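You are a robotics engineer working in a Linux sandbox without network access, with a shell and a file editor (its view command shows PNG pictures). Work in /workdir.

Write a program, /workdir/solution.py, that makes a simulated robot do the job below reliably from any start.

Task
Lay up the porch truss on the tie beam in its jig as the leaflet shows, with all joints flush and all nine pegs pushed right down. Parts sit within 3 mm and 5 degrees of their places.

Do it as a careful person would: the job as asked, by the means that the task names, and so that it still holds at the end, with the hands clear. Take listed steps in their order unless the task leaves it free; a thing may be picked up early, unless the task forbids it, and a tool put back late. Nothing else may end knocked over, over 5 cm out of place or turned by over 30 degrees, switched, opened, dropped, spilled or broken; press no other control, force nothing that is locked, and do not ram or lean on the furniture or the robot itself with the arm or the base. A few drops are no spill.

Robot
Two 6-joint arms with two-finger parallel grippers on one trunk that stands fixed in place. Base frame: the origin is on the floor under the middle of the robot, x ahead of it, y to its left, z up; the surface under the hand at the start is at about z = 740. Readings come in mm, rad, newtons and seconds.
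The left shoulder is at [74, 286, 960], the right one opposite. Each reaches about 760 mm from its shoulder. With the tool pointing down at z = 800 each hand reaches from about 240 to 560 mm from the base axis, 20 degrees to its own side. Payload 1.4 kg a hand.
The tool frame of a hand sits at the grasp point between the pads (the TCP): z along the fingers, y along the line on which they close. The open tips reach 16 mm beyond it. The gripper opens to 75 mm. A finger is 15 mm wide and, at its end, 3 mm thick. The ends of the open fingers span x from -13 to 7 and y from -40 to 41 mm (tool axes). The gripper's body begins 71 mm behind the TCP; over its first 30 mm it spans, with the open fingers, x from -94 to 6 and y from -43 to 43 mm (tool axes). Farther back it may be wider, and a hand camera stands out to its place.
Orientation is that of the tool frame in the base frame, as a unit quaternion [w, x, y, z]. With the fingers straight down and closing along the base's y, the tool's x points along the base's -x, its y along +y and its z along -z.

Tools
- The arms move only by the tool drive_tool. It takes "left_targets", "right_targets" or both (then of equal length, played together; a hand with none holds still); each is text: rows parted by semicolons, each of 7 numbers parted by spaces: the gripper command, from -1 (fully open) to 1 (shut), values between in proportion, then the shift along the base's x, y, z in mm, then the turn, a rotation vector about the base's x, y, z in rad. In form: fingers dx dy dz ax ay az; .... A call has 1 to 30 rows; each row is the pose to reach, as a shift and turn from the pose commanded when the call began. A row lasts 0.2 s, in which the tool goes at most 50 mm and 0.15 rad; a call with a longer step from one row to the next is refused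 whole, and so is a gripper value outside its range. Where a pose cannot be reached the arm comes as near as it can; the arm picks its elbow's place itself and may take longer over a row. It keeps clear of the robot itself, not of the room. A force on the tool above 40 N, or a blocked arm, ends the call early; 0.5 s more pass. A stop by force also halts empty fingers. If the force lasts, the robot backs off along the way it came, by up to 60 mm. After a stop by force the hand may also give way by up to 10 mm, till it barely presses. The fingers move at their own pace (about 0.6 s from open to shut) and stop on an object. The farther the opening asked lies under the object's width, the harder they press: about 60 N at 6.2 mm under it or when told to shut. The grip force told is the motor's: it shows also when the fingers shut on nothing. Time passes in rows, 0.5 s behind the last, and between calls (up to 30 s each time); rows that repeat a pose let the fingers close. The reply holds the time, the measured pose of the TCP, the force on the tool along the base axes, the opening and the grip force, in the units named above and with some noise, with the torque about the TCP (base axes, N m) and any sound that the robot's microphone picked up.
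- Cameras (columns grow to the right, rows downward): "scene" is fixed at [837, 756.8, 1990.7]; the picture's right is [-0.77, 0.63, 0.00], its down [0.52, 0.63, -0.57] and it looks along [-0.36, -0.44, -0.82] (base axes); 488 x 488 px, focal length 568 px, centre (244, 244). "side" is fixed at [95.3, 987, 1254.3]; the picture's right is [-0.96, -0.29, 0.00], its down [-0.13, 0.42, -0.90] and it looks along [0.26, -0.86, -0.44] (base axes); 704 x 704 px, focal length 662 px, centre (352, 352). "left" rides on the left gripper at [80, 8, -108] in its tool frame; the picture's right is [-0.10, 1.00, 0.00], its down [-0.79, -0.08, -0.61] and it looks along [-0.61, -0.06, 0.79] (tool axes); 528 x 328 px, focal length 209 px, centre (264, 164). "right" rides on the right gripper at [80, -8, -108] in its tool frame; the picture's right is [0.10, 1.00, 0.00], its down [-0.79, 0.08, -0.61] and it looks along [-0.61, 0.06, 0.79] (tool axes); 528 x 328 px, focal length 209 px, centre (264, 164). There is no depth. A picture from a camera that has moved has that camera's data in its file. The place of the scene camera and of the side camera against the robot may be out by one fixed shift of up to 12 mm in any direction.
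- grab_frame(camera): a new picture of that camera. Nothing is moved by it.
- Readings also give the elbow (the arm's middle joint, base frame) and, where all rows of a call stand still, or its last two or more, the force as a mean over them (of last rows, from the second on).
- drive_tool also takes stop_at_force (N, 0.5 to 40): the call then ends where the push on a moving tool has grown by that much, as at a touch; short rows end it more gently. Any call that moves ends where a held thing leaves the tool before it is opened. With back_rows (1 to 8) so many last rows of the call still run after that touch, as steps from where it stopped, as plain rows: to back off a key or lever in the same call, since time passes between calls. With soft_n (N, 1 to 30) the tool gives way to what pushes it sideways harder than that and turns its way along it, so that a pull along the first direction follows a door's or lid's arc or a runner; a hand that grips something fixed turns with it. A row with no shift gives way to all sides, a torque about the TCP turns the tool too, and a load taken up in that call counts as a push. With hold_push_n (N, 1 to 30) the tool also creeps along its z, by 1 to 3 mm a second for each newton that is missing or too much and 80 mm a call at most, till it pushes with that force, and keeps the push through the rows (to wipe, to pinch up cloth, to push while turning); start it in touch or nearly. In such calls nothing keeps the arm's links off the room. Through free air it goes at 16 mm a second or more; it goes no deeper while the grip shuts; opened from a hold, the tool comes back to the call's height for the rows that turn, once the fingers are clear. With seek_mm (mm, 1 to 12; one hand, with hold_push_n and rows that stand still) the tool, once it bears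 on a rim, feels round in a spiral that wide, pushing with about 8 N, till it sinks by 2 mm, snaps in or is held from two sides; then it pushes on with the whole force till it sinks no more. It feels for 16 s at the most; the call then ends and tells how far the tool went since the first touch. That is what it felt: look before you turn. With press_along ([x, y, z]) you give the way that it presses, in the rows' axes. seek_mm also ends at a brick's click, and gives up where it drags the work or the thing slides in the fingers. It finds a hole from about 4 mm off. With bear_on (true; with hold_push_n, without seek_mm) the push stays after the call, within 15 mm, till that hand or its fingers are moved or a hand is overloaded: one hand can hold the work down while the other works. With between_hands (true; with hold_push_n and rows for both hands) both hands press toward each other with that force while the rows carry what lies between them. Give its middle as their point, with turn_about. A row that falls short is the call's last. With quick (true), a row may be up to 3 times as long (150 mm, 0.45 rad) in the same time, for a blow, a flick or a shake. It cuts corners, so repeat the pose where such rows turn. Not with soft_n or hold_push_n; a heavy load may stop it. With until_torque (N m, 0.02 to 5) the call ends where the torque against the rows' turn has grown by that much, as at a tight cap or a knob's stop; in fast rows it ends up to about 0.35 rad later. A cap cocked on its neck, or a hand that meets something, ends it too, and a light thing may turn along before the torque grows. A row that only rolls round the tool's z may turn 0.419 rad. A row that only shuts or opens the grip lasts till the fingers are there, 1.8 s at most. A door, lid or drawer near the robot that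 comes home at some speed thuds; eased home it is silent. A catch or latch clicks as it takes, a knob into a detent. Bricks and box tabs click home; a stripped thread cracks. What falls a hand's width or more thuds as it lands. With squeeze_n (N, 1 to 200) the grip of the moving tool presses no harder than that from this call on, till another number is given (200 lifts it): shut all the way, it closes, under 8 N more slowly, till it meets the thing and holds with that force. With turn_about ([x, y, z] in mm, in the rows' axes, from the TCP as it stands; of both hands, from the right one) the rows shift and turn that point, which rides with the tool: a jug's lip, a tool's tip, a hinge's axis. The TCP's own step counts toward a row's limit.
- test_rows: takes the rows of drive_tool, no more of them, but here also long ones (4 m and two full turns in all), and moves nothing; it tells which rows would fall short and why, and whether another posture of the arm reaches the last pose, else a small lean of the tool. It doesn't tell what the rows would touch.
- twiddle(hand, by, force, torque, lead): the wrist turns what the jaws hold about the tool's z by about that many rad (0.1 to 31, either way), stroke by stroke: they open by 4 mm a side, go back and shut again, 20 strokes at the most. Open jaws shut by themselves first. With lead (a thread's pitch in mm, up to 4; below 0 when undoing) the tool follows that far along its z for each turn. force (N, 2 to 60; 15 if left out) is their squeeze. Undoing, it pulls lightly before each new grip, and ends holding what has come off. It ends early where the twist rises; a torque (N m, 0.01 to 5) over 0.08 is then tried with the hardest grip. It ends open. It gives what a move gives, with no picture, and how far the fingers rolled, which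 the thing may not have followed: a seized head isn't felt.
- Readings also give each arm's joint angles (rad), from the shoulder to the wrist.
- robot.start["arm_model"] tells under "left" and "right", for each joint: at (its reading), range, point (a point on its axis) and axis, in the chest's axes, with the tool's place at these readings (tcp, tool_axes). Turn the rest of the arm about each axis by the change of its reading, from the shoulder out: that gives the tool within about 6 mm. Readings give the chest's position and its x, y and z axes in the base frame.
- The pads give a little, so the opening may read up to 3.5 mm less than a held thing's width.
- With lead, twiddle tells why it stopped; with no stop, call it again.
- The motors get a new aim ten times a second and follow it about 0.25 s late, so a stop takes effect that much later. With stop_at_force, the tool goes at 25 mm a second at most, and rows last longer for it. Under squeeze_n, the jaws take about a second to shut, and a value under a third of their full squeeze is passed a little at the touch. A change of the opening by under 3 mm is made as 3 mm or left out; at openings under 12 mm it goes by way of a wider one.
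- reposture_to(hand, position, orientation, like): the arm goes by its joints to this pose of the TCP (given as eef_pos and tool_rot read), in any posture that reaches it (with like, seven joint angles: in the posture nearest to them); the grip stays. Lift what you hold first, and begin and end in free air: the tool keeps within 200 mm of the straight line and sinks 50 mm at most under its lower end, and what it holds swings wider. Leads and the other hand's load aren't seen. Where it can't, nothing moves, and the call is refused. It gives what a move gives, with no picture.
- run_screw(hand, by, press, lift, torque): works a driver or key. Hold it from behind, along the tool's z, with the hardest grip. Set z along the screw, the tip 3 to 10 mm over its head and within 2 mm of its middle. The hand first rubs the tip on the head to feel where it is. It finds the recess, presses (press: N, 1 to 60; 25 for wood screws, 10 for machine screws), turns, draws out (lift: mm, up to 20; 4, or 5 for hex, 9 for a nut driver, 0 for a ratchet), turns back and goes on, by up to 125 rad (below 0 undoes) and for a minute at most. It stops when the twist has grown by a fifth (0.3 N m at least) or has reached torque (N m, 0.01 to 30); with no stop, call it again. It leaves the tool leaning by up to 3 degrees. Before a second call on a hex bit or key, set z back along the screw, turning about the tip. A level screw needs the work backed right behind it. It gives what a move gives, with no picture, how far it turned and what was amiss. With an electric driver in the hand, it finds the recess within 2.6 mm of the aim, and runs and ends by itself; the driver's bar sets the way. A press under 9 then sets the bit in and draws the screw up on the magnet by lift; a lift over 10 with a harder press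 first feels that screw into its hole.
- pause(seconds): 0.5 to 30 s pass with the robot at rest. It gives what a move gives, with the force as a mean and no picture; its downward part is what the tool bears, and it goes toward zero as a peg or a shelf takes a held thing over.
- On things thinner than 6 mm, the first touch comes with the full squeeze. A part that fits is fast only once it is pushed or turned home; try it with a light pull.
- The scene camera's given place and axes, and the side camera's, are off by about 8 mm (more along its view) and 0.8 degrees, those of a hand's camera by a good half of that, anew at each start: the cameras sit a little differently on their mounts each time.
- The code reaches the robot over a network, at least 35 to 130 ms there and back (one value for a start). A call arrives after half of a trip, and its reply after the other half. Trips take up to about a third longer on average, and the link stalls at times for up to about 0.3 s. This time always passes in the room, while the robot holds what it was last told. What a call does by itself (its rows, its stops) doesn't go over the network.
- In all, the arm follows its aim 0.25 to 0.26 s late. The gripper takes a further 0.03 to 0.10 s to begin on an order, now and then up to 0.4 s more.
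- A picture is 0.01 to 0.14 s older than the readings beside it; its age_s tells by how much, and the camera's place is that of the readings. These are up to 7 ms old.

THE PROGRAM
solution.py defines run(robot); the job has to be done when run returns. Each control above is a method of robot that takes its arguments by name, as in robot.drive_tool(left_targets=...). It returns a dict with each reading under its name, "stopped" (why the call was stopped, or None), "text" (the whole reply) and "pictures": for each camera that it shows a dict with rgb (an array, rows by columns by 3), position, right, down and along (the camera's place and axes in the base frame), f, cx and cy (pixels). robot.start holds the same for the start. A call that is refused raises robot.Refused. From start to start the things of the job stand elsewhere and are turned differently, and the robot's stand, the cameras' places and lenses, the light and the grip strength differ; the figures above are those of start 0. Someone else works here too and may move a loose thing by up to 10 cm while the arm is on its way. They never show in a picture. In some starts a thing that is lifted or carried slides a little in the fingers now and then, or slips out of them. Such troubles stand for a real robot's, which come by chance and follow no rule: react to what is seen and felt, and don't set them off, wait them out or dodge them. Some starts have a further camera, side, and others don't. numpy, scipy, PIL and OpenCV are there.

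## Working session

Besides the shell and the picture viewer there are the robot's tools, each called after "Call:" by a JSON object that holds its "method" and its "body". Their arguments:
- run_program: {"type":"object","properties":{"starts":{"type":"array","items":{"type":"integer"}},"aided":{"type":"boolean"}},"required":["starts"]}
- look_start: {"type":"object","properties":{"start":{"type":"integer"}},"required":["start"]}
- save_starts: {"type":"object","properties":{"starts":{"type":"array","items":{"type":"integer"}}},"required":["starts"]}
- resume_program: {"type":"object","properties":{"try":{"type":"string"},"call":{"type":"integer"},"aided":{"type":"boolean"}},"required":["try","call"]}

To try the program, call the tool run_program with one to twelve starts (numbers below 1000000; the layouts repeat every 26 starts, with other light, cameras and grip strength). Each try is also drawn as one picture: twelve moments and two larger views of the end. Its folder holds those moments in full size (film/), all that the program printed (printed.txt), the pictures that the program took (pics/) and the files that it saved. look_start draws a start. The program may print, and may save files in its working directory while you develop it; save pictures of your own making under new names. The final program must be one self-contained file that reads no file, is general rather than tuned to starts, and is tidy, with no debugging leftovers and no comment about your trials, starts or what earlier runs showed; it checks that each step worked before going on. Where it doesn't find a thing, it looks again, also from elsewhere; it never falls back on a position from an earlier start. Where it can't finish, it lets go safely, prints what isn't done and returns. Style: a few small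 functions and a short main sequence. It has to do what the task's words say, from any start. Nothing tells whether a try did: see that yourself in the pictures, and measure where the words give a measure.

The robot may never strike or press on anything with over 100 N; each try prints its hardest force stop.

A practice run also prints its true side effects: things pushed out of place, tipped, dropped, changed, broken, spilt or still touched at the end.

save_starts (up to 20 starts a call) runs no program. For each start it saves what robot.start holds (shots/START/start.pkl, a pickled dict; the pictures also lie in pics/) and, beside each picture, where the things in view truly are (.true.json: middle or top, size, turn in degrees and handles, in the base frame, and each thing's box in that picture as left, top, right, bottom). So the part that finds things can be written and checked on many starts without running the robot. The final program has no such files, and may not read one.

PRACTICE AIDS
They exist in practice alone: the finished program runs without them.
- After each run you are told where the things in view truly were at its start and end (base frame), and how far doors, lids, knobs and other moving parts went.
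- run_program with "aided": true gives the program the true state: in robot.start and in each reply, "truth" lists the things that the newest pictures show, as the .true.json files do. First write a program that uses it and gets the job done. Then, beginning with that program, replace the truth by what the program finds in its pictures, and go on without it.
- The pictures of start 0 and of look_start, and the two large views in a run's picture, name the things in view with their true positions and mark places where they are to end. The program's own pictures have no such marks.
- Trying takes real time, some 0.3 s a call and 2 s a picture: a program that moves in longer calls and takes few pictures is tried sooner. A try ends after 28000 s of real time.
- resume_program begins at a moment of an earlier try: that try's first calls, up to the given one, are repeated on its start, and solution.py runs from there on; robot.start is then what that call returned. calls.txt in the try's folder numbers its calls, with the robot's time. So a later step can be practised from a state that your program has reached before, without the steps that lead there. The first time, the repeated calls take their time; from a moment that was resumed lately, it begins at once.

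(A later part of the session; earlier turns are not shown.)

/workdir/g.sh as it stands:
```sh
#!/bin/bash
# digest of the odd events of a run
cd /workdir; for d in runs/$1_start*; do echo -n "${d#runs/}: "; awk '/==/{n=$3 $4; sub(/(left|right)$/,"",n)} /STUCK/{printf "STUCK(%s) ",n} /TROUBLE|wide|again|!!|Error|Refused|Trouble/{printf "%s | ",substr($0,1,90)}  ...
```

```bash
cd /workdir && cat src/f_find.py src/g_job.py dbg.py
```

```text
# ---------------------------------------------------------------- finding things

# Where each hand looks from at first: swing, radius, height, lean, twist. The last is also where it waits.
STATIONS = [(-.85, 330, 960, -.14, .6), (-.95, 380, 900, -.1, .3), (-.6, 340, 930, -.1, -.5), (-.55, 430, 900, 0, .2),
            (-.1, 430, 900, 0, 0), (-.2, 300, 960, -.14, 0), (.35, 290, 940, -.1, -1.7), (.3, 420, 900, 0, -.2),
            (0, 300, 940, -.1, 1.4), (.75, 400, 900, -.1, -.3), (.8, 330, 940, -.1, .6), (.95, 300, 950, -.1, 0)]
TABLE_AREA = np.array([150, -820]), np.array([800, 760])


def take_turn(scene, arm):
    """Get the other arm out of this one's way."""
    for other in scene.arms:
        wait = other.station(*STATIONS[-1])
        if other is not arm and norm(step_to(other.tool(), wait)[:3]) > 30:
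            travel(scene, other, wait)


def calibrate(scene, arm):
    """Look round with one hand, and learn from its fingers and from the jig where its camera truly is."""
    views, jig = [], scene.jig
    for station in STATIONS:
        arm.follow(arm.arc(arm.tool(), arm.station(*station)))
        views.append(arm.picture())
    arm.mount, arm.open_view = find_mount(views, arm.mount), views[0]
    for view in views:
        view.camera = view.read @ arm.mount
        view.mask_gripper(arm.mount)
    for first in views[:6]:
        places = Mosaic([first], TABLE + BOARD + THICK, (150, -560), (720, 560), 5.).places(JIG, turn_range=.25)
        support, fit = max((scene.check([first], JIG, raised(place, TABLE + BOARD), lying(30, .05), WIDE)
                            for place in places), key=lambda option: option[1].score)
        log('jig', support, fit.score)
        if support > .62 and fit.score > 100:
            break
    else:
        raise Trouble('the jig was not found')
    if jig.pose is None:
        scene.put(jig, fit.places[scene.probe], lying(30, .05))
    camera = jig.pose @ inv(fit.places[scene.probe]) @ fit.camera
    scene.study(arm, first, start=np.r_[step_to(first.read, camera @ inv(arm.mount)), np.zeros(6)])
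    for view in views:
        if view is not first:
            scene.study(arm, view, 12, WIDE)
    return views


def search(scene, mosaic, things, allowed=True):
    """Which of these things the pictures show best where nothing else lies: (support, thing, pose)."""
    relief, found = Relief(scene, things), [(0, None, None)]
    allowed = allowed & (relief.under(mosaic.grid, 4) < TABLE + 11) & (abs(mosaic.grid[..., 1]) < 710)
    for thing in things:
        for place in mosaic.places(thing.shape, allowed):
            place = raised(place, relief.under(apply(place, thing.shape.middle)))
            support, fit = scene.check(mosaic.views, thing.shape, place, rough(thing))
            found.append((support, thing, fit.places[scene.probe]))
    return max(found, key=lambda option: option[0])


def rough(thing):
    return lying(3, 4 / thing.shape.size)


def close_views(scene, points):
    """Two pictures of these points from different sides."""
    views, tool = [], None
    for _ in range(2):
        arm, tool = lookout(scene, points, tool)
        take_turn(scene, arm)
        arm.grip = FULL_OPENING
        travel(scene, arm, tool)
        views.append(arm.picture())
        scene.study(arm, views[-1], 8, WIDE)
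    return views


def stand_pegs(scene):
    """Pegs that stand in holes go with them."""
    for peg, hole in scene.stood.items():
        if hole.host.pose is None:
            peg.pose = None
        else:
            scene.put(peg, hole.place(), (2, 2, .5, .001, .001, .001))


def locate(scene, thing, place):
    scene.put(thing, place, rough(thing))
    stand_pegs(scene)


def find(scene, mosaic, things):
    """One of these things and its pose, or None. What the pictures only hint at gets a closer look, and so
    does a strut, as the two are nearly alike from above."""
    allowed = True
    for _ in range(4):
        support, thing, place = search(scene, mosaic, things, allowed)
        if thing is None:
            break
        points = apply(place, thing.shape.points[::4])
        log('hint', thing.name, support)
        if support < .72 or thing in scene.struts:
            near = Mosaic(close_views(scene, points), TABLE + THICK, points[:, :2].min(0) - 30, points[:, :2].max(0) + 30)
            support, thing, place = search(scene, near, things)
        log('found', thing and thing.name, support)
        if support > .58:
            return thing, place
        allowed = allowed & (norm(mosaic.grid - points.mean(0), axis=2) > 30)


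def survey(scene):
    """Find the jig, the leaflet and all the parts."""
    views = [view for arm in scene.arms for view in calibrate(scene, arm)]
    foot = apply(scene.jig.pose, (385, 0, 0))[:2]
    scene.leaflet = raised(Mosaic(views, TABLE, foot - (45, 300), foot + (45, 300), 2.).places(LEAFLET, True, .09)[0], TABLE)
    mosaic = Mosaic(views, TABLE + THICK, *TABLE_AREA)
    for kind in ([scene.post], scene.rafters, [scene.rack], scene.struts, scene.cleats):
        while missing := list({thing.shape: thing for thing in kind if thing.pose is None}.values()):
            if not (found := find(scene, mosaic, missing)):
                raise Trouble(f'the {missing[0].name} was not found')
            locate(scene, *found)
    for view in views:
        scene.study(view.arm, view)
    scene.cleats.sort(key=lambda cleat: -cleat.pose[1, 3])


def find_again(scene, thing):
    """Look for a thing round about where it last was."""
    was, middle, thing.pose = thing.pose, thing.middle(), None
    stand_pegs(scene)
    views = []
    for radius in (60, 130):
        views += close_views(scene, np.array([(*p, middle[2]) for p in circle(*middle[:2], radius)]))
        if found := find(scene, Mosaic(views, TABLE + THICK, middle[:2] - 330, middle[:2] + 330), [thing]):
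            place = found[1]
            if thing is scene.rack:
                place = min((place @ pose(turn=UP * k * np.pi / 2) for k in range(4)), key=lambda m: norm(step_to(was, m)[3:]))
            locate(scene, thing, place)
            for view in views:
                scene.study(view.arm, view)
            return
    raise Trouble(f'the {thing.name} is lost')


# ---------------------------------------------------------------- taking and laying

def new_scene(robot):
    jig, post, rack = Thing('jig', JIG), Thing('king post', POST), Thing('peg rack', RACK)
    rafters = [Thing('left rafter', RAFTER), Thing('right rafter', RAFTER.mirrored())]
    struts = [Thing('left strut', STRUT), Thing('right strut', STRUT.mirrored())]
    cleats, pegs = [Thing('cleat', CLEAT) for _ in range(2)], [Thing('peg', PEG) for _ in range(9)]
    scene = Scene([Arm(robot, 'left'), Arm(robot, 'right')], [jig, post, rack] + rafters + struts + cleats + pegs)
    scene.jig, scene.post, scene.rack, scene.rafters, scene.struts, scene.cleats, scene.pegs = (
        jig, post, rack, rafters, struts, cleats, pegs)
    scene.holes = [hole_in(timber, at, TABLE + BOARD) for timber in [post] + rafters + struts
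                   for at in timber.shape.holes if at[2] == THICK]
    scene.rack_holes = [hole_in(rack, at, TABLE + 7.5) for at in product((-36, 0, 36), (-36, 0, 36), (32,))]
    scene.stood, scene.laid = dict(zip(pegs, scene.rack_holes)), {}
    return scene


# The strokes that work a thing into its place: along, across, height, roll, pitch. One edge dips into the joint
# and slides across till it meets the wall; then the thing is lowered, and slides along till it drops.
POST_STROKES = [(-8, -3.5, 32, .12, -.11), (-8, -3.5, 26, .12, -.11), (-8, 7, 26, .12, -.11), (-8, 4, 19, .03, -.11),
                (-6, 0, 15, 0, -.11), (7, 0, 14.5, 0, -.11), (4, 0, 9, 0, -.06), (0, 0, -3, 0, 0)]
RAFTER_STROKES = [(-10, -3, 35, .19, .047), (-10, -3, 28.5, .19, .047), (-10, 8, 28.5, .19, .047), (-10, 5, 21, .04, .047),
                  (-7, 0, 16, 0, .04), (10, 0, 14, 0, .04), (-7, 0, 8, 0, .03), (0, 0, -3, 0, 0)]
STRUT_STROKES = [(-9, -3, 39, .2, .17), (-9, -3, 33, .2, .17), (-9, 9, 33, .2, .17), (-9, 4, 24, .04, .11),
                 (-6, 0, 22, 0, .09), (4, 0, 21, 0, .08), (5, 0, 15.5, 0, .02), (3, 0, 8, 0, 0), (0, 0, -3, 0, 0)]
CLEAT_STROKES = [(3, -2.5, 35, .26, 0), (3, -2.5, 29, .26, 0), (-3, 5, 28, .26, 0), (-1, 3, 23, .13, 0), (0, 0, 17.5, 0, 0)]
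PEG_STROKES = [(0, 0, 35, 0, 0), (0, 0, 20, 0, 0), (0, 0, 8, 0, 0), (0, 0, -3, 0, 0)]
SET_DOWN = [(0, 0, 8, 0, 0), (0, 0, -2, 0, 0)]


class Seat:
    """Where a thing belongs, as a function that gives its pose, and the strokes about a point that bring it there."""

    def __init__(self, place, strokes, at=(0, 0), direction=0., side=1, skew=0., host=None):
        frame, self.place, self.host = pose((*at, 0), UP * direction), place, host
        self.frame = frame
        self.strokes = [frame @ pose((along, side * across, THICK), UP * side * skew) @ pose(turn=(-side * roll, 0, 0))
                        @ pose((0, 0, height - THICK), (0, pitch, 0)) @ inv(frame)
                        for along, across, height, roll, pitch in strokes]

    def cost(self, arm, relief, tool, width):
        """How awkward the strokes are for a hand that has this pose in the thing's axes."""
        return max(rating(arm, relief, self.place() @ self.strokes[k] @ tool, width + 6) for k in (1, -1))

    def holds(self, thing):
        """Whether the thing lies in this seat, as far as is known."""
        points = thing.shape.points * ((0, 0, 1) if thing.shape is PEG else 1)
        return norm(apply(thing.place(), points) - apply(self.place(), points), axis=1).max() < 4


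def hole_in(host, mouth, floor):
    return Seat(lambda: pose((*apply(host.pose, mouth)[:2], floor)), PEG_STROKES, host=host)


def spanning(scene, first, here, second, there, strokes, side):
    """The seat of a timber that reaches from a hole in one timber toward a hole in another."""
    direction = np.arctan2(there[1] - here[1], there[0] - here[0])

    def place():
        a, b = apply(first.pose, (*here, 0)), apply(second.pose, (*there, 0))
        return pose((*a[:2], scene.jig.pose[2, 3]), UP * (np.arctan2(*(b - a)[1::-1]) - direction)) @ pose(-np.r_[here, 0])

    return Seat(place, strokes, here, direction, side)


def timber_seats(scene):
    """The leaflet's steps up to the pegs, in their order."""
    jig, post, sides = scene.jig, scene.post, list(zip((1, -1), scene.rafters, scene.struts, scene.cleats))
    yield post, Seat(lambda: jig.pose, POST_STROKES)
    for s, rafter, _, _ in sides:
        yield rafter, spanning(scene, jig, (0, 230 * s), post, (216, 14 * s), RAFTER_STROKES, -s)
    for s, rafter, strut, _ in sides:
        yield strut, spanning(scene, rafter, (141, 89 * s), post, (66, 14 * s), STRUT_STROKES, -s)
    for s, rafter, _, cleat in sides:
        socket = pose(np.r_[on_rafter(133.4, 19.3), 0] * (1, s, 1), UP * s * np.pi / 4)
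        yield cleat, Seat(lambda rafter=rafter, socket=socket: rafter.pose @ socket, CLEAT_STROKES, side=s, skew=.025)


SLIDE, FAR_SLIDE = np.array([.5, .05, .5, .002, .008, .002]), (4, .5, 4, .02, .2, .02)


def watch(scene, arm, thing):
    """Look at a thing that is in the hand or before it; for a peg that stands in a hole, at what it stands in."""
    view, thing = arm.picture(), scene.stood[thing].host if thing in scene.stood else thing
    scene.loosen(thing, SLIDE * bool(thing.holder))
    if thing not in scene.study(arm, view):
        log('  wide look', scene.last.support.get(thing))
        if thing.shape is not PEG or not thing.holder:
            scene.loosen(thing, FAR_SLIDE if thing.holder else 2 * np.array(rough(thing)))
            if thing not in scene.study(arm, view, 16, WIDE) and not thing.holder:
                raise Trouble(f'the {thing.name} is not where it was')
    stand_pegs(scene)


def close_in(scene, arm, thing, aim, heights):
    """Come down toward aim() step by step, looking before each step."""
    for k, height in enumerate(heights):
        watch(scene, arm, thing)
        if stopped := arm.move(raised(aim(), height), .3, .7 if k else 1):
            raise Trouble(f'the {arm.name} hand was stopped: {stopped}')
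    watch(scene, arm, thing)
    log('  off', step_to(aim(), arm.tool()) * DEG, 's', scene.last.support.get(thing), *(('slid', step_to(STATE['held'], thing.pose, np.zeros(3)) * DEG) if thing.holder else ()))


def widest(scene, thing, tool, width):
    """How far the fingers can be open round a thing without touching anything else."""
    relief = Relief(scene, [thing])
    return next((opening for opening in np.minimum(width + np.array([22, 18, 14, 10]), FULL_OPENING)
                 if relief.headroom(apply(tool, hand_points(round(opening))), 4) > 2), width + 7)


def take(scene, thing, grip):
    arm = grip.arm
    take_turn(scene, arm)
    arm.grip = max(widest(scene, thing, thing.pose @ grip.tool, grip.width), grip.width + 14)
    travel(scene, arm, raised(thing.pose @ grip.tool, 45))
    scene.loosen(thing, lying(1, .005))
    close_in(scene, arm, thing, lambda: thing.pose @ grip.tool, (28, 0))
    arm.set_grip(0)
    log('closed', arm.opening)
    if abs(arm.opening - grip.width + 1) > 4:
        arm.set_grip(min(grip.width + 14, FULL_OPENING))
        raise Trouble(f'the fingers missed the {thing.name}')
    held, pads = inv(grip.closed), np.array([0, 0, 10])
    held = nudged(held, step_to(held, inv(arm.tool()) @ thing.pose, pads) * (1, 0, 1, 0, 1, 0), pads)
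    scene.put(thing, arm.tool() @ held, (1, 1.5, 1, .015, .015, .015), arm)
    arm.load = thing
    STATE['held'] = thing.pose
    scene.stood.pop(thing, None)


def make_strokes(scene, arm, seat, aim, bias):
    """Work the held thing in, and tell whether it went down. What has been laid may shift in its joints."""
    for thing in scene.laid:
        scene.loosen(thing, lying(.7, .008))
    for stroke in seat.strokes[1:]:
        tool = raised(aim(stroke), bias * (stroke is not seat.strokes[-1]))
        stopped = arm.move(tool, .15, .5 * (stroke is seat.strokes[1]))
        trace(scene, arm, seat, STATE['turn'], stroke)
        if stopped or arm.tool()[2, 3] > tool[2, 3] + 6:
            log('STUCK')
            arm.move(raised(arm.tool(), 30), .3, 0)
            return False
    return True


def work_in(scene, arm, seat):
    """Carry the held thing over its seat and into it; where it sticks, look harder and begin again."""
    thing, relief = arm.load, Relief(scene)

    def cost(turn):
        return seat.cost(arm, relief, turn @ inv(thing.pose), arm.opening)

    def aim(stroke=seat.strokes[0]):
        return seat.place() @ stroke @ turn @ inv(thing.pose)

    for k, bias in enumerate((0, -1.5, 1.5, 0)):
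        STATE['turn'] = turn = min(CHANCE.permutation(thing.shape.turns), key=cost)
        if cost(turn) == np.inf or arm.opening < 5:
            raise Trouble(f'the {thing.name} has slid in the fingers')
        travel(scene, arm, raised(aim(), 15 + thing.shape.size / 10))
        scene.loosen(thing, (1, .3, 1, .005, .03, .005))
        if k and thing.shape is PEG:
            scene.loosen(thing, FAR_SLIDE)
            scene.study(arm, arm.picture(), 16, WIDE, persist=True)
        close_in(scene, arm, thing, aim, (8, 0))
        if cost(turn) < np.inf and make_strokes(scene, arm, seat, aim, bias) and arm.opening > 5:
            return
    raise Trouble(f'the {thing.name} does not go in')


def put(scene, arm, seat):
    """Bring the held thing into a seat, let go, and see that it lies there."""
    thing = arm.load
    work_in(scene, arm, seat)
    arm.set_grip(widest(scene, thing, arm.tool(), arm.opening))
    arm.load = None
    scene.put(thing, seat.place(), (1, 1, 1, .01, .01, .015))
    arm.move(raised(arm.tool(), 45), .5, 0)
    seen = thing in scene.look(arm)
    log('SITS', seen, scene.last.support.get(thing), in_seat(seat, thing.pose))
    if thing.shape is PEG:
        scene.stood[thing] = seat
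        stand_pegs(scene)
    elif not seen:
        raise Trouble(f'the {thing.name} does not sit right')


def recover(scene, thing):
    """After trouble: set the thing down if it is still in the hand, else find it again."""
    arm = thing.holder
    if arm and arm.opening > 5:
        relief = Relief(scene)
        for stop in stops_for(scene, thing, relief):
            if any(stop.cost(arm, relief, turn @ inv(thing.pose), arm.opening) < 2 for turn in thing.shape.turns):
                return put(scene, arm, stop)
        raise Trouble(f'there is no place to set the {thing.name} down')
    if arm:
        scene.put(thing, thing.place(), rough(thing))
        arm.load = None
    find_again(scene, scene.stood[thing].host if thing in scene.stood else thing)


def lay(scene, thing, seat):
    """Bring a thing into its seat, by way of a stop where no one grip serves."""
    trouble = None
    for _ in range(8):
        try:
            if trouble:
                recover(scene, thing)
            trouble = None
            if not seat.holds(thing):
                grip, stop = plan(scene, thing, seat)
                log('==', thing.name, grip.arm.name, grip.width, grip.lean, grip.roll, stop is seat, stop.place()[:3, 3], grip.total)
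                take(scene, thing, grip)
                put(scene, grip.arm, stop)
            if seat.holds(thing):
                scene.laid[thing] = seat
                save(scene, len(scene.laid))
                return
        except Trouble as error:
            trouble = error
            log('TROUBLE', trouble, [arm.opening for arm in scene.arms])
    raise Trouble(f'the {thing.name} could not be laid')


def build(scene):
    for thing, seat in timber_seats(scene):
        if thing not in scene.laid:
            lay(scene, thing, seat)
    for hole in sorted(scene.holes, key=lambda hole: -abs(hole.place()[1, 3] - scene.rack.pose[1, 3])):
        if hole not in scene.laid.values():
            pegs = [peg for peg in scene.pegs if peg not in scene.laid]
            lay(scene, max(pegs, key=lambda peg: min(norm(peg.pose[:2, 3] - arm.base[:2]) for arm in scene.arms)), hole)
    for arm in scene.arms:
        take_turn(scene, arm)


# ---- dev only
import sys, pickle, time, json, traceback
from PIL import Image
np.set_printoptions(precision=2, suppress=True, linewidth=200)
DEG = np.array([1, 1, 1, 57.3, 57.3, 57.3])
exec(open('/workdir/dbgtools.py').read(), globals())
STATE = dict(calls=0, pics=0, t0=time.time(), file=None, reply=None)
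def log(*a):
    if STATE['file'] is None: STATE['file'] = open('log.txt', 'w')
    print(f"[{STATE['calls']}]", *[round(float(v), 2) if isinstance(v, (float, np.floating)) else v for v in a], file=STATE['file'], flush=True)
class Spy:
    def __init__(s, robot): s.r = robot; s.start = robot.start; s.Refused = robot.Refused
    def __getattr__(s, n):
        def call(**k):
            r = getattr(s.r, n)(**k); STATE['calls'] += 1; STATE['reply'] = r
            if 'truth' in r: STATE['truth'] = r['truth']
            if n != 'grab_frame' and (r.get('stopped') or 'reach' in r['text']): log('!!', r.get('stopped'), [l for l in r['text'].split('\n') if not l.startswith(('left_', 'right_', 'chest', 'time'))])
            return r
        return call
_study = Scene.study
def dump(self, view, f, out):
    if not hasattr(view, 'n'):
        view.n = STATE['pics']; STATE['pics'] += 1
        pickle.dump((np.round((np.clip(view.image, 0, 255) * 16) ** (1 / 1.5)).astype('u1'), view.free, view.focal, view.centre, f.camera,
                     [(self.things.index(t), m, t in out) for t, m in f.places.items()]), open(f'view{view.n:03d}.pkl', 'wb'))
def study(self, arm, view, *a, **k):
    out = _study(self, arm, view, *a, **k); f = self.last; dump(self, view, f, out)
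    if STATE.get('verbose'): log(f'  pic{view.n}', arm.play * DEG, ' '.join(f"{t.name[:3]}{t.name[-3:]}:{f.support[t]:.2f}" for t in f.edges if t.name != 'peg' or t.holder))
    return out
Scene.study = study
def save(scene, name):
    pickle.dump(dict(arms=[{k: getattr(a, k) for k in ('nominal_mount', 'mount', 'faults', 'play', 'grip', 'aim')} for a in scene.arms], spread=scene.spread, leaflet=scene.leaflet,
                     things=[(t.pose, t.holder and t.holder.name) for t in scene.things], calls=STATE['calls'], stood={scene.things.index(t): (scene.holes + scene.rack_holes).index(v) for t, v in scene.stood.items()}, laid=[scene.things.index(t) for t in scene.laid], cleats=[scene.things.index(t) for t in scene.cleats],
                     views=[{k: getattr(a.open_view, k) for k in ('free', 'focal', 'centre')} for a in scene.arms]), open(f'ck_{name}.pkl', 'wb'))
    log('CHECKPOINT', name, int(time.time() - STATE['t0']))
def restore(robot, path):
    d = pickle.load(open(path, 'rb')); STATE['calls'] = d['calls']
    st = pickle.load(open('/workdir/shots/0/start.pkl', 'rb')); st.update({k: v for k, v in robot.start.items() if k != 'pictures'}); robot.start = st
    scene = new_scene(robot); A = {a.name: a for a in scene.arms}
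    for a, v, w in zip(scene.arms, d['arms'], d['views']):
        a.__dict__.update(v); a.open_view = View.__new__(View); a.open_view.__dict__.update(w)
    for t, (m, h) in zip(scene.things, d['things']):
        t.pose, t.holder = m, A.get(h)
        if h: A[h].load = t
    scene.spread, scene.leaflet = d['spread'], d['leaflet']
    T = scene.things; scene.stood = {T[k]: (scene.holes + scene.rack_holes)[v] for k, v in d['stood'].items()}; scene.laid = {T[k]: scene.stood.get(T[k]) for k in d['laid']}; scene.cleats = [T[k] for k in d['cleats']]
    return scene
def in_seat(seat, place, turn=np.eye(4)):
    return step_to(np.eye(4), inv(seat.place() @ seat.frame) @ place @ inv(turn) @ seat.frame) * DEG
def trace(scene, arm, seat, turn, stroke):
    f = lambda v: ' '.join(f'{x:5.1f}' for x in v)
    thing = arm.load; line = f'   want {f(in_seat(seat, seat.place() @ stroke))} | read {f(in_seat(seat, thing.place(), turn))} | F {f(arm.force)}'
    if STATE.get('peek'):
        v = arm.picture(); keep = scene.spread.copy(); scene.loosen(thing, (1, .5, 2, .01, .03, .01))
        for t in scene.known():
            if t.name.endswith(('post', 'rafter')) and not t.holder: scene.loosen(t, lying(1.5, .015))
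        fit = scene.fit(arm, v, scene.known(), 3); scene.spread = keep
        line += f' | seen {f(in_seat(seat, fit.places[thing], turn))} s{fit.support.get(thing, 0):.2f} post{np.degrees(heading(fit.places[scene.post])):.2f}'
        dump(scene, v, fit, fit.confirmed); line += f' pic{v.n}'
    log(line)
def report(scene):
    for t in scene.known():
        if t.name != 'peg': log(t.name, t.middle().round(1), np.degrees(heading(t.place())))
def run(robot):
    try: experiment(Spy(robot))
    except Exception: log(' '.join(f'{f.name}:{f.lineno}' for f in traceback.extract_tb(sys.exc_info()[2])), repr(sys.exc_info()[1])); print(traceback.format_exc()[-90:])
    log('real seconds', time.time() - STATE['t0'])
```

Call:
{"method": "run_program", "body": {"starts": [35,60,48,49]}}

```text
start 35: the program ran to its end; ended at 729 s after 451 calls; force stops 0; side effects: none; picture: runs/023_start35/film.png
truly, at the start (base frame, mm): wide king post middle [357.0, 466.0, 755.0], turned 22.0 degrees; long rafter middle [431.0, 181.0, 755.0], turned 125.0 degrees; long rafter middle [416.0, -265.0, 755.0], turned -135.0 degrees; red strut middle [521.0, -549.0, 755.0], turned 40.0 degrees; red strut middle [273.0, -538.0, 755.0], turned 177.0 degrees; dovetailed cleat middle [353.0, 210.0, 755.0], turned -84.0 degrees; dovetailed cleat middle [476.0, 232.0, 755.0], turned -101.0 degrees; short peg middle [489.0, -308.0, 775.0], turned -91.0 degrees; short peg middle [489.0, -344.0, 775.0], turned -91.0 degrees; short peg middle [488.0, -380.0, 775.0], turned -91.0 degrees; short peg middle [525.0, -308.0, 775.0], turned -91.0 degrees; short peg middle [525.0, -344.0, 775.0], turned -91.0 degrees; short peg middle [524.0, -380.0, 775.0], turned -91.0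 degrees; short peg middle [561.0, -309.0, 775.0], turned -91.0 degrees; short peg middle [561.0, -345.0, 775.0], turned -91.0 degrees; short peg middle [560.0, -381.0, 775.0], turned -91.0 degrees
truly, at the end (base frame, mm): wide king post middle [354.0, -61.0, 764.0], turned 0.0 degrees; long rafter middle [338.0, 67.0, 764.0], turned 135.0 degrees; long rafter middle [338.0, -188.0, 764.0], turned -135.0 degrees; red strut middle [333.0, -14.0, 764.0], turned 45.0 degrees; red strut middle [333.0, -107.0, 764.0], turned -45.0 degrees; dovetailed cleat middle [347.0, -215.0, 764.0], turned -135.0 degrees; dovetailed cleat middle [348.0, 94.0, 764.0], turned -45.0 degrees; short peg middle [235.0, -291.0, 776.0], turned -68.0 degrees; short peg middle [375.0, -150.0, 777.0], turned -138.0 degrees; short peg middle [450.0, -75.0, 776.0], turned 133.0 degrees; short peg middle [301.0, -75.0, 776.0], turned 178.0 degrees; short peg middle [235.0, -60.0, 777.0], turned -137.0 degrees; short peg middle [451.0, -47.0, 777.0], turned -91.0 degrees; short peg middle [301.0, -46.0, 777.0], turned 132.0 degrees; short peg middle [376.0, 28.0, 776.0], turned -26.0 degrees; short peg middle [235.0, 170.0, 776.0], turned -1.0 degrees
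ALL DONE

start 60: the program ran to its end; ended at 946 s after 603 calls; force stops 0; side effects: none; picture: runs/023_start60/film.png
truly, at the start (base frame, mm): wide king post middle [394.0, 426.0, 755.0], turned 3.0 degrees; long rafter middle [491.0, 159.0, 755.0], turned 123.0 degrees; long rafter middle [467.0, -248.0, 755.0], turned -134.0 degrees; red strut middle [328.0, -532.0, 755.0], turned 110.0 degrees; red strut middle [584.0, -596.0, 755.0], turned 110.0 degrees; dovetailed cleat middle [500.0, 282.0, 755.0], turned -80.0 degrees; dovetailed cleat middle [545.0, 180.0, 755.0], turned -62.0 degrees; short peg middle [467.0, -348.0, 775.0], turned -54.0 degrees; short peg middle [488.0, -377.0, 775.0], turned -54.0 degrees; short peg middle [509.0, -406.0, 775.0], turned -54.0 degrees; short peg middle [496.0, -327.0, 775.0], turned -54.0 degrees; short peg middle [517.0, -356.0, 775.0], turned -54.0 degrees; short peg middle [538.0, -385.0, 775.0], turned -54.0 degrees; short peg middle [526.0, -306.0, 775.0], turned -54.0 degrees; short peg middle [547.0, -335.0, 775.0], turned -54.0 degrees; short peg middle [568.0, -364.0, 775.0], turned -54.0 degrees
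truly, at the end (base frame, mm): wide king post middle [404.0, -60.0, 764.0], turned 0.0 degrees; long rafter middle [388.0, 68.0, 764.0], turned 135.0 degrees; long rafter middle [387.0, -188.0, 764.0], turned -135.0 degrees; red strut middle [383.0, -13.0, 764.0], turned 45.0 degrees; red strut middle [383.0, -106.0, 764.0], turned -45.0 degrees; dovetailed cleat middle [397.0, 94.0, 764.0], turned -45.0 degrees; dovetailed cleat middle [397.0, -215.0, 764.0], turned -135.0 degrees; short peg middle [284.0, -290.0, 777.0], turned -98.0 degrees; short peg middle [426.0, -149.0, 776.0], turned -58.0 degrees; short peg middle [285.0, -59.0, 777.0], turned 58.0 degrees; short peg middle [500.0, -75.0, 776.0], turned -31.0 degrees; short peg middle [351.0, -73.0, 777.0], turned 36.0 degrees; short peg middle [501.0, -46.0, 776.0], turned -54.0 degrees; short peg middle [351.0, -45.0, 776.0], turned -167.0 degrees; short peg middle [426.0, 30.0, 776.0], turned -30.0 degrees; short peg middle [285.0, 171.0, 777.0], turned 14.0 degrees
ALL DONE

start 48: the program ran to its end; ended at 743 s after 449 calls; force stops 0; side effects: none; picture: runs/023_start48/film.png
truly, at the start (base frame, mm): wide king post middle [383.0, 271.0, 755.0], turned -10.0 degrees; long rafter middle [581.0, 136.0, 755.0], turned 174.0 degrees; long rafter middle [416.0, -315.0, 755.0], turned -135.0 degrees; red strut middle [270.0, -518.0, 755.0], turned 9.0 degrees; red strut middle [325.0, -656.0, 755.0], turned -32.0 degrees; dovetailed cleat middle [566.0, -54.0, 755.0], turned 95.0 degrees; dovetailed cleat middle [419.0, 383.0, 755.0], turned -18.0 degrees; short peg middle [485.0, -392.0, 775.0], turned -104.0 degrees; short peg middle [476.0, -427.0, 775.0], turned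 -104.0 degrees; short peg middle [467.0, -462.0, 775.0], turned -104.0 degrees; short peg middle [520.0, -401.0, 775.0], turned -104.0 degrees; short peg middle [511.0, -436.0, 775.0], turned -104.0 degrees; short peg middle [502.0, -471.0, 775.0], turned -104.0 degrees; short peg middle [555.0, -410.0, 775.0], turned -104.0 degrees; short peg middle [546.0, -445.0, 775.0], turned -104.0 degrees; short peg middle [537.0, -480.0, 775.0], turned -104.0 degrees
truly, at the end (base frame, mm): wide king post middle [354.0, -110.0, 764.0], turned 0.0 degrees; long rafter middle [338.0, 17.0, 764.0], turned 135.0 degrees; long rafter middle [337.0, -237.0, 764.0], turned -135.0 degrees; red strut middle [333.0, -63.0, 764.0], turned 45.0 degrees; red strut middle [332.0, -156.0, 764.0], turned -46.0 degrees; dovetailed cleat middle [347.0, -265.0, 764.0], turned -134.0 degrees; dovetailed cleat middle [347.0, 45.0, 764.0], turned -45.0 degrees; short peg middle [375.0, -199.0, 777.0], turned -38.0 degrees; short peg middle [235.0, -341.0, 777.0], turned -173.0 degrees; short peg middle [451.0, -124.0, 776.0], turned -173.0 degrees; short peg middle [301.0, -124.0, 777.0], turned 143.0 degrees; short peg middle [235.0, -110.0, 777.0], turned -78.0 degrees; short peg middle [451.0, -96.0, 776.0], turned 123.0 degrees; short peg middle [301.0, -95.0, 776.0], turned -105.0 degrees; short peg middle [376.0, -20.0, 777.0], turned 98.0 degrees; short peg middle [235.0, 120.0, 777.0], turned -82.0 degrees
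ALL DONE

start 49: the program ran to its end; ended at 830 s after 497 calls; force stops 0; side effects: none; picture: runs/023_start49/film.png
truly, at the start (base frame, mm): wide king post middle [475.0, 271.0, 755.0], turned 3.0 degrees; long rafter middle [438.0, 31.0, 755.0], turned 127.0 degrees; long rafter middle [416.0, -365.0, 755.0], turned -135.0 degrees; red strut middle [419.0, -678.0, 755.0], turned 24.0 degrees; red strut middle [217.0, -658.0, 755.0], turned 130.0 degrees; dovetailed cleat middle [429.0, 142.0, 755.0], turned -76.0 degrees; dovetailed cleat middle [530.0, 63.0, 755.0], turned -121.0 degrees; short peg middle [420.0, -452.0, 775.0], turned -125.0 degrees; short peg middle [399.0, -482.0, 775.0], turned -125.0 degrees; short peg middle [378.0, -511.0, 775.0], turned -125.0 degrees; short peg middle [449.0, -473.0, 775.0], turned -125.0 degrees; short peg middle [428.0, -502.0, 775.0], turned -125.0 degrees; short peg middle [407.0, -532.0, 775.0], turned -125.0 degrees; short peg middle [478.0, -494.0, 775.0], turned -125.0 degrees; short peg middle [458.0, -523.0, 775.0], turned -125.0 degrees; short peg middle [437.0, -553.0, 775.0], turned -125.0 degrees
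truly, at the end (base frame, mm): wide king post middle [354.0, -160.0, 764.0], turned 0.0 degrees; long rafter middle [338.0, -33.0, 764.0], turned 135.0 degrees; long rafter middle [338.0, -287.0, 764.0], turned -135.0 degrees; red strut middle [333.0, -114.0, 764.0], turned 45.0 degrees; red strut middle [332.0, -206.0, 764.0], turned -45.0 degrees; dovetailed cleat middle [349.0, -6.0, 764.0], turned -45.0 degrees; dovetailed cleat middle [347.0, -315.0, 764.0], turned -136.0 degrees; short peg middle [301.0, -174.0, 777.0], turned 166.0 degrees; short peg middle [375.0, -250.0, 776.0], turned -13.0 degrees; short peg middle [234.0, -390.0, 777.0], turned -126.0 degrees; short peg middle [301.0, -146.0, 776.0], turned -127.0 degrees; short peg middle [235.0, -160.0, 777.0], turned 122.0 degrees; short peg middle [451.0, -175.0, 777.0], turned 144.0 degrees; short peg middle [236.0, 70.0, 776.0], turned -103.0 degrees; short peg middle [376.0, -72.0, 776.0], turned -60.0 degrees; short peg middle [451.0, -147.0, 776.0], turned -57.0 degrees
ALL DONE
```

```bash
cd /workdir && cp -r src old/src_023 && ./g.sh 023 && cat runs/023_start35/log.txt | grep -v want | head -120
```

```text
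023_start35: [379]   wide look None | DONE
023_start48: STUCK(cleat) STUCK(cleat) [347]   wide look None | DONE
023_start49: DONE
023_start60: STUCK(leftrafter) STUCK(leftrafter) STUCK(leftrafter) STUCK(leftrafter) [153] TROUBLE the left rafter does not go in [37.6, 75.0] | STUCK(leftrafter) STUCK(cleat) STUCK(cleat) DONE
[24] jig 0.84 582.65
[49] jig 0.88 518.64
[49] hint king post 0.88
[49] found king post 0.88
[49] hint right rafter 0.82
[49] found right rafter 0.82
[49] hint left rafter 0.73
[49] found left rafter 0.73
[49] hint peg rack 0.73
[49] found peg rack 0.73
[49] hint right strut 0.85
[54] found right strut 0.86
[54] hint left strut 0.82
[59] found left strut 0.84
[59] hint cleat 0.78
[59] found cleat 0.78
[59] hint cleat 0.77
[59] found cleat 0.77
[59] CHECKPOINT 0 141
[59] == king post left 54 0 0 True [229.1  -63.92 748.96] 0.05
[66]   off [-0.18 -0.37 -0.95 -0.03 -0.04 -0.34] s 0.85
[67] closed 53.7
[75]   off [ 0.13  0.32 -0.79  0.4  -0.15  0.03] s 0.84 slid [-0.07 -0.01 -0.03 -0.11 -0.21 -0.34]
[85] SITS True 0.79 [ 0.12 -0.48  0.49 -0.1   0.08 -0.17]
[85] CHECKPOINT 1 183
[85] == left rafter left 38 0 0 True [228.47 -63.6  748.97] 0.0
[91]   off [ 0.26  1.03  0.38 -0.15 -0.33 -0.22] s 0.83
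[92] closed 37.5
[99]   off [ 0.42  0.62 -0.6  -0.02  0.06 -0.01] s 0.8 slid [-0.43  0.05 -0.41  0.11 -0.09 -0.29]
[109] SITS True 0.87 [ 0.41  0.56  1.2  -0.06  0.17 -0.  ]
[109] CHECKPOINT 2 222
[109] == right rafter right 38 0 0 True [229.9  -63.69 749.  ] 0.0
[119]   off [ 0.04 -0.13  0.48 -0.06  0.08  0.28] s 0.61
[120] closed 37.8
[127]   off [-0.05  0.13 -0.15 -0.09  0.   -0.29] s 0.7 slid [-0.17  0.16  0.36  0.1  -0.55  0.43]
[137] SITS True 0.85 [-0.85 -0.88 -1.31 -0.06 -0.27  0.09]
[137] CHECKPOINT 3 271
[137] == left strut right 30 0.3 0 True [229.65 -64.19 749.04] 2.75
[144]   off [-0.78 -0.3  -0.83 -0.05  0.07 -0.16] s 0.81
[145] closed 29.1
[153]   off [-0.33 -0.03 -0.18 -0.06  0.3  -0.08] s 0.82 slid [-1.22  0.02 -2.49 -0.65 -0.07 -0.02]
[164] SITS True 0.76 [ 1.47  0.16  0.22 -0.07 -0.27 -0.08]
[164] CHECKPOINT 4 317
[164] == right strut right 30 0.15 0 True [229.99 -64.01 749.04] 1.35
[171]   off [-0.69 -1.32 -0.1  -0.19  0.01 -0.18] s 0.9
[172] closed 29.1
[180]   off [-0.02 -0.29 -0.5   0.01  0.07  0.09] s 0.84 slid [-0.24  0.16  0.12 -0.03 -0.2   0.  ]
[191] SITS True 0.85 [ 0.32 -0.55  0.12  0.03  0.12  0.19]
[191] CHECKPOINT 5 358
[191] == cleat left 36.8 0 0 True [338.34  85.37 749.24] 0.0
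[200]   off [ 0.12  0.79 -0.76  0.02  0.08 -0.5 ] s 0.86
[201] closed 36.0
[208]   off [-0.59 -0.43 -0.05  0.3  -0.12  0.29] s 0.86 slid [-1.39 -0.29  0.01 -0.69  0.06 -0.54]
[215] SITS True 0.77 [ 1.03  0.1  -0.18 -0.07  0.09  0.12]
[215] CHECKPOINT 6 394
[215] == cleat left 36.8 0 0 False [234.   -52.   779.47] 3.0
[221]   off [ 1.33 -0.16  0.35 -0.18 -0.12  0.01] s 0.79
[222] closed 36.0
[229]   off [-0.38  0.85 -0.68 -0.    0.1  -0.27] s 0.9 slid [-0.96  0.01  0.64  0.26  0.2   0.19]
[233] SITS True 0.87 [ 0.02  0.2  -0.71 -0.02  0.13 -0.17]
[233] == cleat right 36.8 0 0 True [ 335.74 -214.67  748.97] 0.0
[242]   off [-0.16  0.32  0.17 -0.07  0.23  0.02] s 0.74
[243] closed 36.0
[250]   off [ 0.34 -0.03  0.11  0.25 -0.07 -0.3 ] s 0.82 slid [-0.46  0.06  0.08 -0.16 -0.62  0.28]
[257] SITS True 0.82 [-0.03  0.71 -0.62  0.01  0.03  0.26]
[257] CHECKPOINT 7 454
[257] == peg right 12 0.3 0 True [229.85 167.02 749.  ] 1.08
[263]   off [ 0.14 -1.42 -0.2   0.1  -0.01 -0.28] s 0.79
[264] closed 10.5
[272]   off [-0.04  0.19 -2.03 -0.19 -0.17  0.2 ] s 0.75 slid [-1.06 -0.03  0.64 -0.12  0.69  0.  ]
[278] SITS True 0.84 [ 0.25 -0.67 -0.55  0.1   0.03 -0.  ]
[278] CHECKPOINT 8 482
[278] == peg right 12 -0.15 0 True [370.27  24.51 749.  ] 0.78
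[287]   off [-0.44 -0.38  0.55  0.76 -0.14 -0.33] s 0.74
[288] closed 10.2
[296]   off [-0.42  0.65 -0.19  0.36  0.36  0.32] s 0.66 slid [-0.24  0.04  0.1  -0.08  1.25 -0.06]
[302] SITS True 0.61 [-0.36  0.61 -0.18 -0.07 -0.03  0.  ]
[302] CHECKPOINT 9 514
[302] == peg right 12 -0.15 0 True [295.05 -50.09 749.  ] 0.66
[308]   off [-0.1  -0.72  0.9  -0.2  -0.08  0.04] s 0.74
[309] closed 10.2
[318]   off [ 0.4   0.11  1.44 -0.08 -0.18  0.27] s 0.73 slid [-0.89 -0.05 -0.19  0.18  1.79 -0.01]
[324] SITS True 0.74 [ 0.42  0.1   0.    0.04 -0.05 -0.01]
[324] CHECKPOINT 10 541
[324] == peg right 12 0.15 0 True [445.42 -50.85 749.  ] 0.27
[331]   off [ 0.3  -0.19  1.67  0.02  0.   -0.15] s 0.7
[332] closed 10.5
[340]   off [ 0.26  0.36 -0.43  0.16  0.07 -0.04] s 0.84 slid [-0.28 -0.07  0.53 -0.25  0.02  0.05]
[346] SITS True 0.77 [-0.12 -0.17 -0.36  0.04 -0.05  0.  ]
[346] CHECKPOINT 11 568
[346] == peg right 12 0 0 True [230.17 -63.94 749.  ] 0.0
[352]   off [ 0.67 -1.04  1.12 -0.14 -0.05  0.21] s 0.73
[353] closed 10.5
[361]   off [ 0.11  0.89  0.25  0.08 -0.15 -0.11] s 0.65 slid [-0.98 -0.52  0.39  0.08  0.33  0.04]
[367] SITS False None [ 0.52 -0.03  0.    0.    0.    0.  ]
[367] CHECKPOINT 12 597
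[367] == peg right 12 0 0 True [294.99 -78.41 749.  ] 0.0
[373]   off [ 0.41 -1.27  0.98  0.08 -0.03  0.01] s 0.74
[374] closed 10.5
[379]   wide look None
[381]   off [ 0.1   0.27  1.34  0.12  0.22 -0.13] s 0.66 slid [-1.01  0.28 -0.89  0.09  1.   -0.03]
[387] SITS True 0.7 [-0.36  0.07 -0.17  0.02 -0.03  0.  ]
[387] CHECKPOINT 13 625
[387] == peg right 12 0 0 True [444.33 -79.65 749.  ] 0.01
[393]   off [ 0.09 -0.21  0.85 -0.05  0.01  0.1 ] s 0.84
[394] closed 10.2
[402]   off [ 0.86 -0.27 -0.07  0.2   0.19 -0.07] s 0.84 slid [-0.41 -0.15  0.29 -0.2   0.31 -0.03]
[408] SITS True 0.85 [-0.32  0.29 -0.64 -0.13 -0.   -0.  ]
[408] CHECKPOINT 14 653
[408] == peg right 12 0 0 True [ 369.05 -154.42  749.  ] 0.0
[415]   off [-0.3   0.14  0.68 -0.01 -0.19  0.08] s 0.81
[416] closed 10.2
[423]   off [ 0.46  0.72  0.87 -0.33 -0.25 -0.11] s 0.84 slid [ 0.    0.27 -0.58  0.23  0.05  0.03]
[429] SITS True 0.74 [ 0.16  0.33  0.06 -0.07 -0.01  0.  ]
[429] CHECKPOINT 15 684
[429] == peg right 12 0 0 True [ 228.18 -293.92  749.  ] 0.0
[435]   off [-0.23 -0.35 -0.03  0.1   0.12  0.13] s 0.79
[436] closed 10.5
[443]   off [-0.24  0.12  0.89 -0.03  0.22  0.54] s 0.7 slid [-0.22 -0.18 -0.4  -0.16  0.3  -0.02]
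[449] SITS True 0.83 [ 0.53  0.19  0.11 -0.05  0.02 -0.  ]
```

View /workdir/runs/023_start35/film.png

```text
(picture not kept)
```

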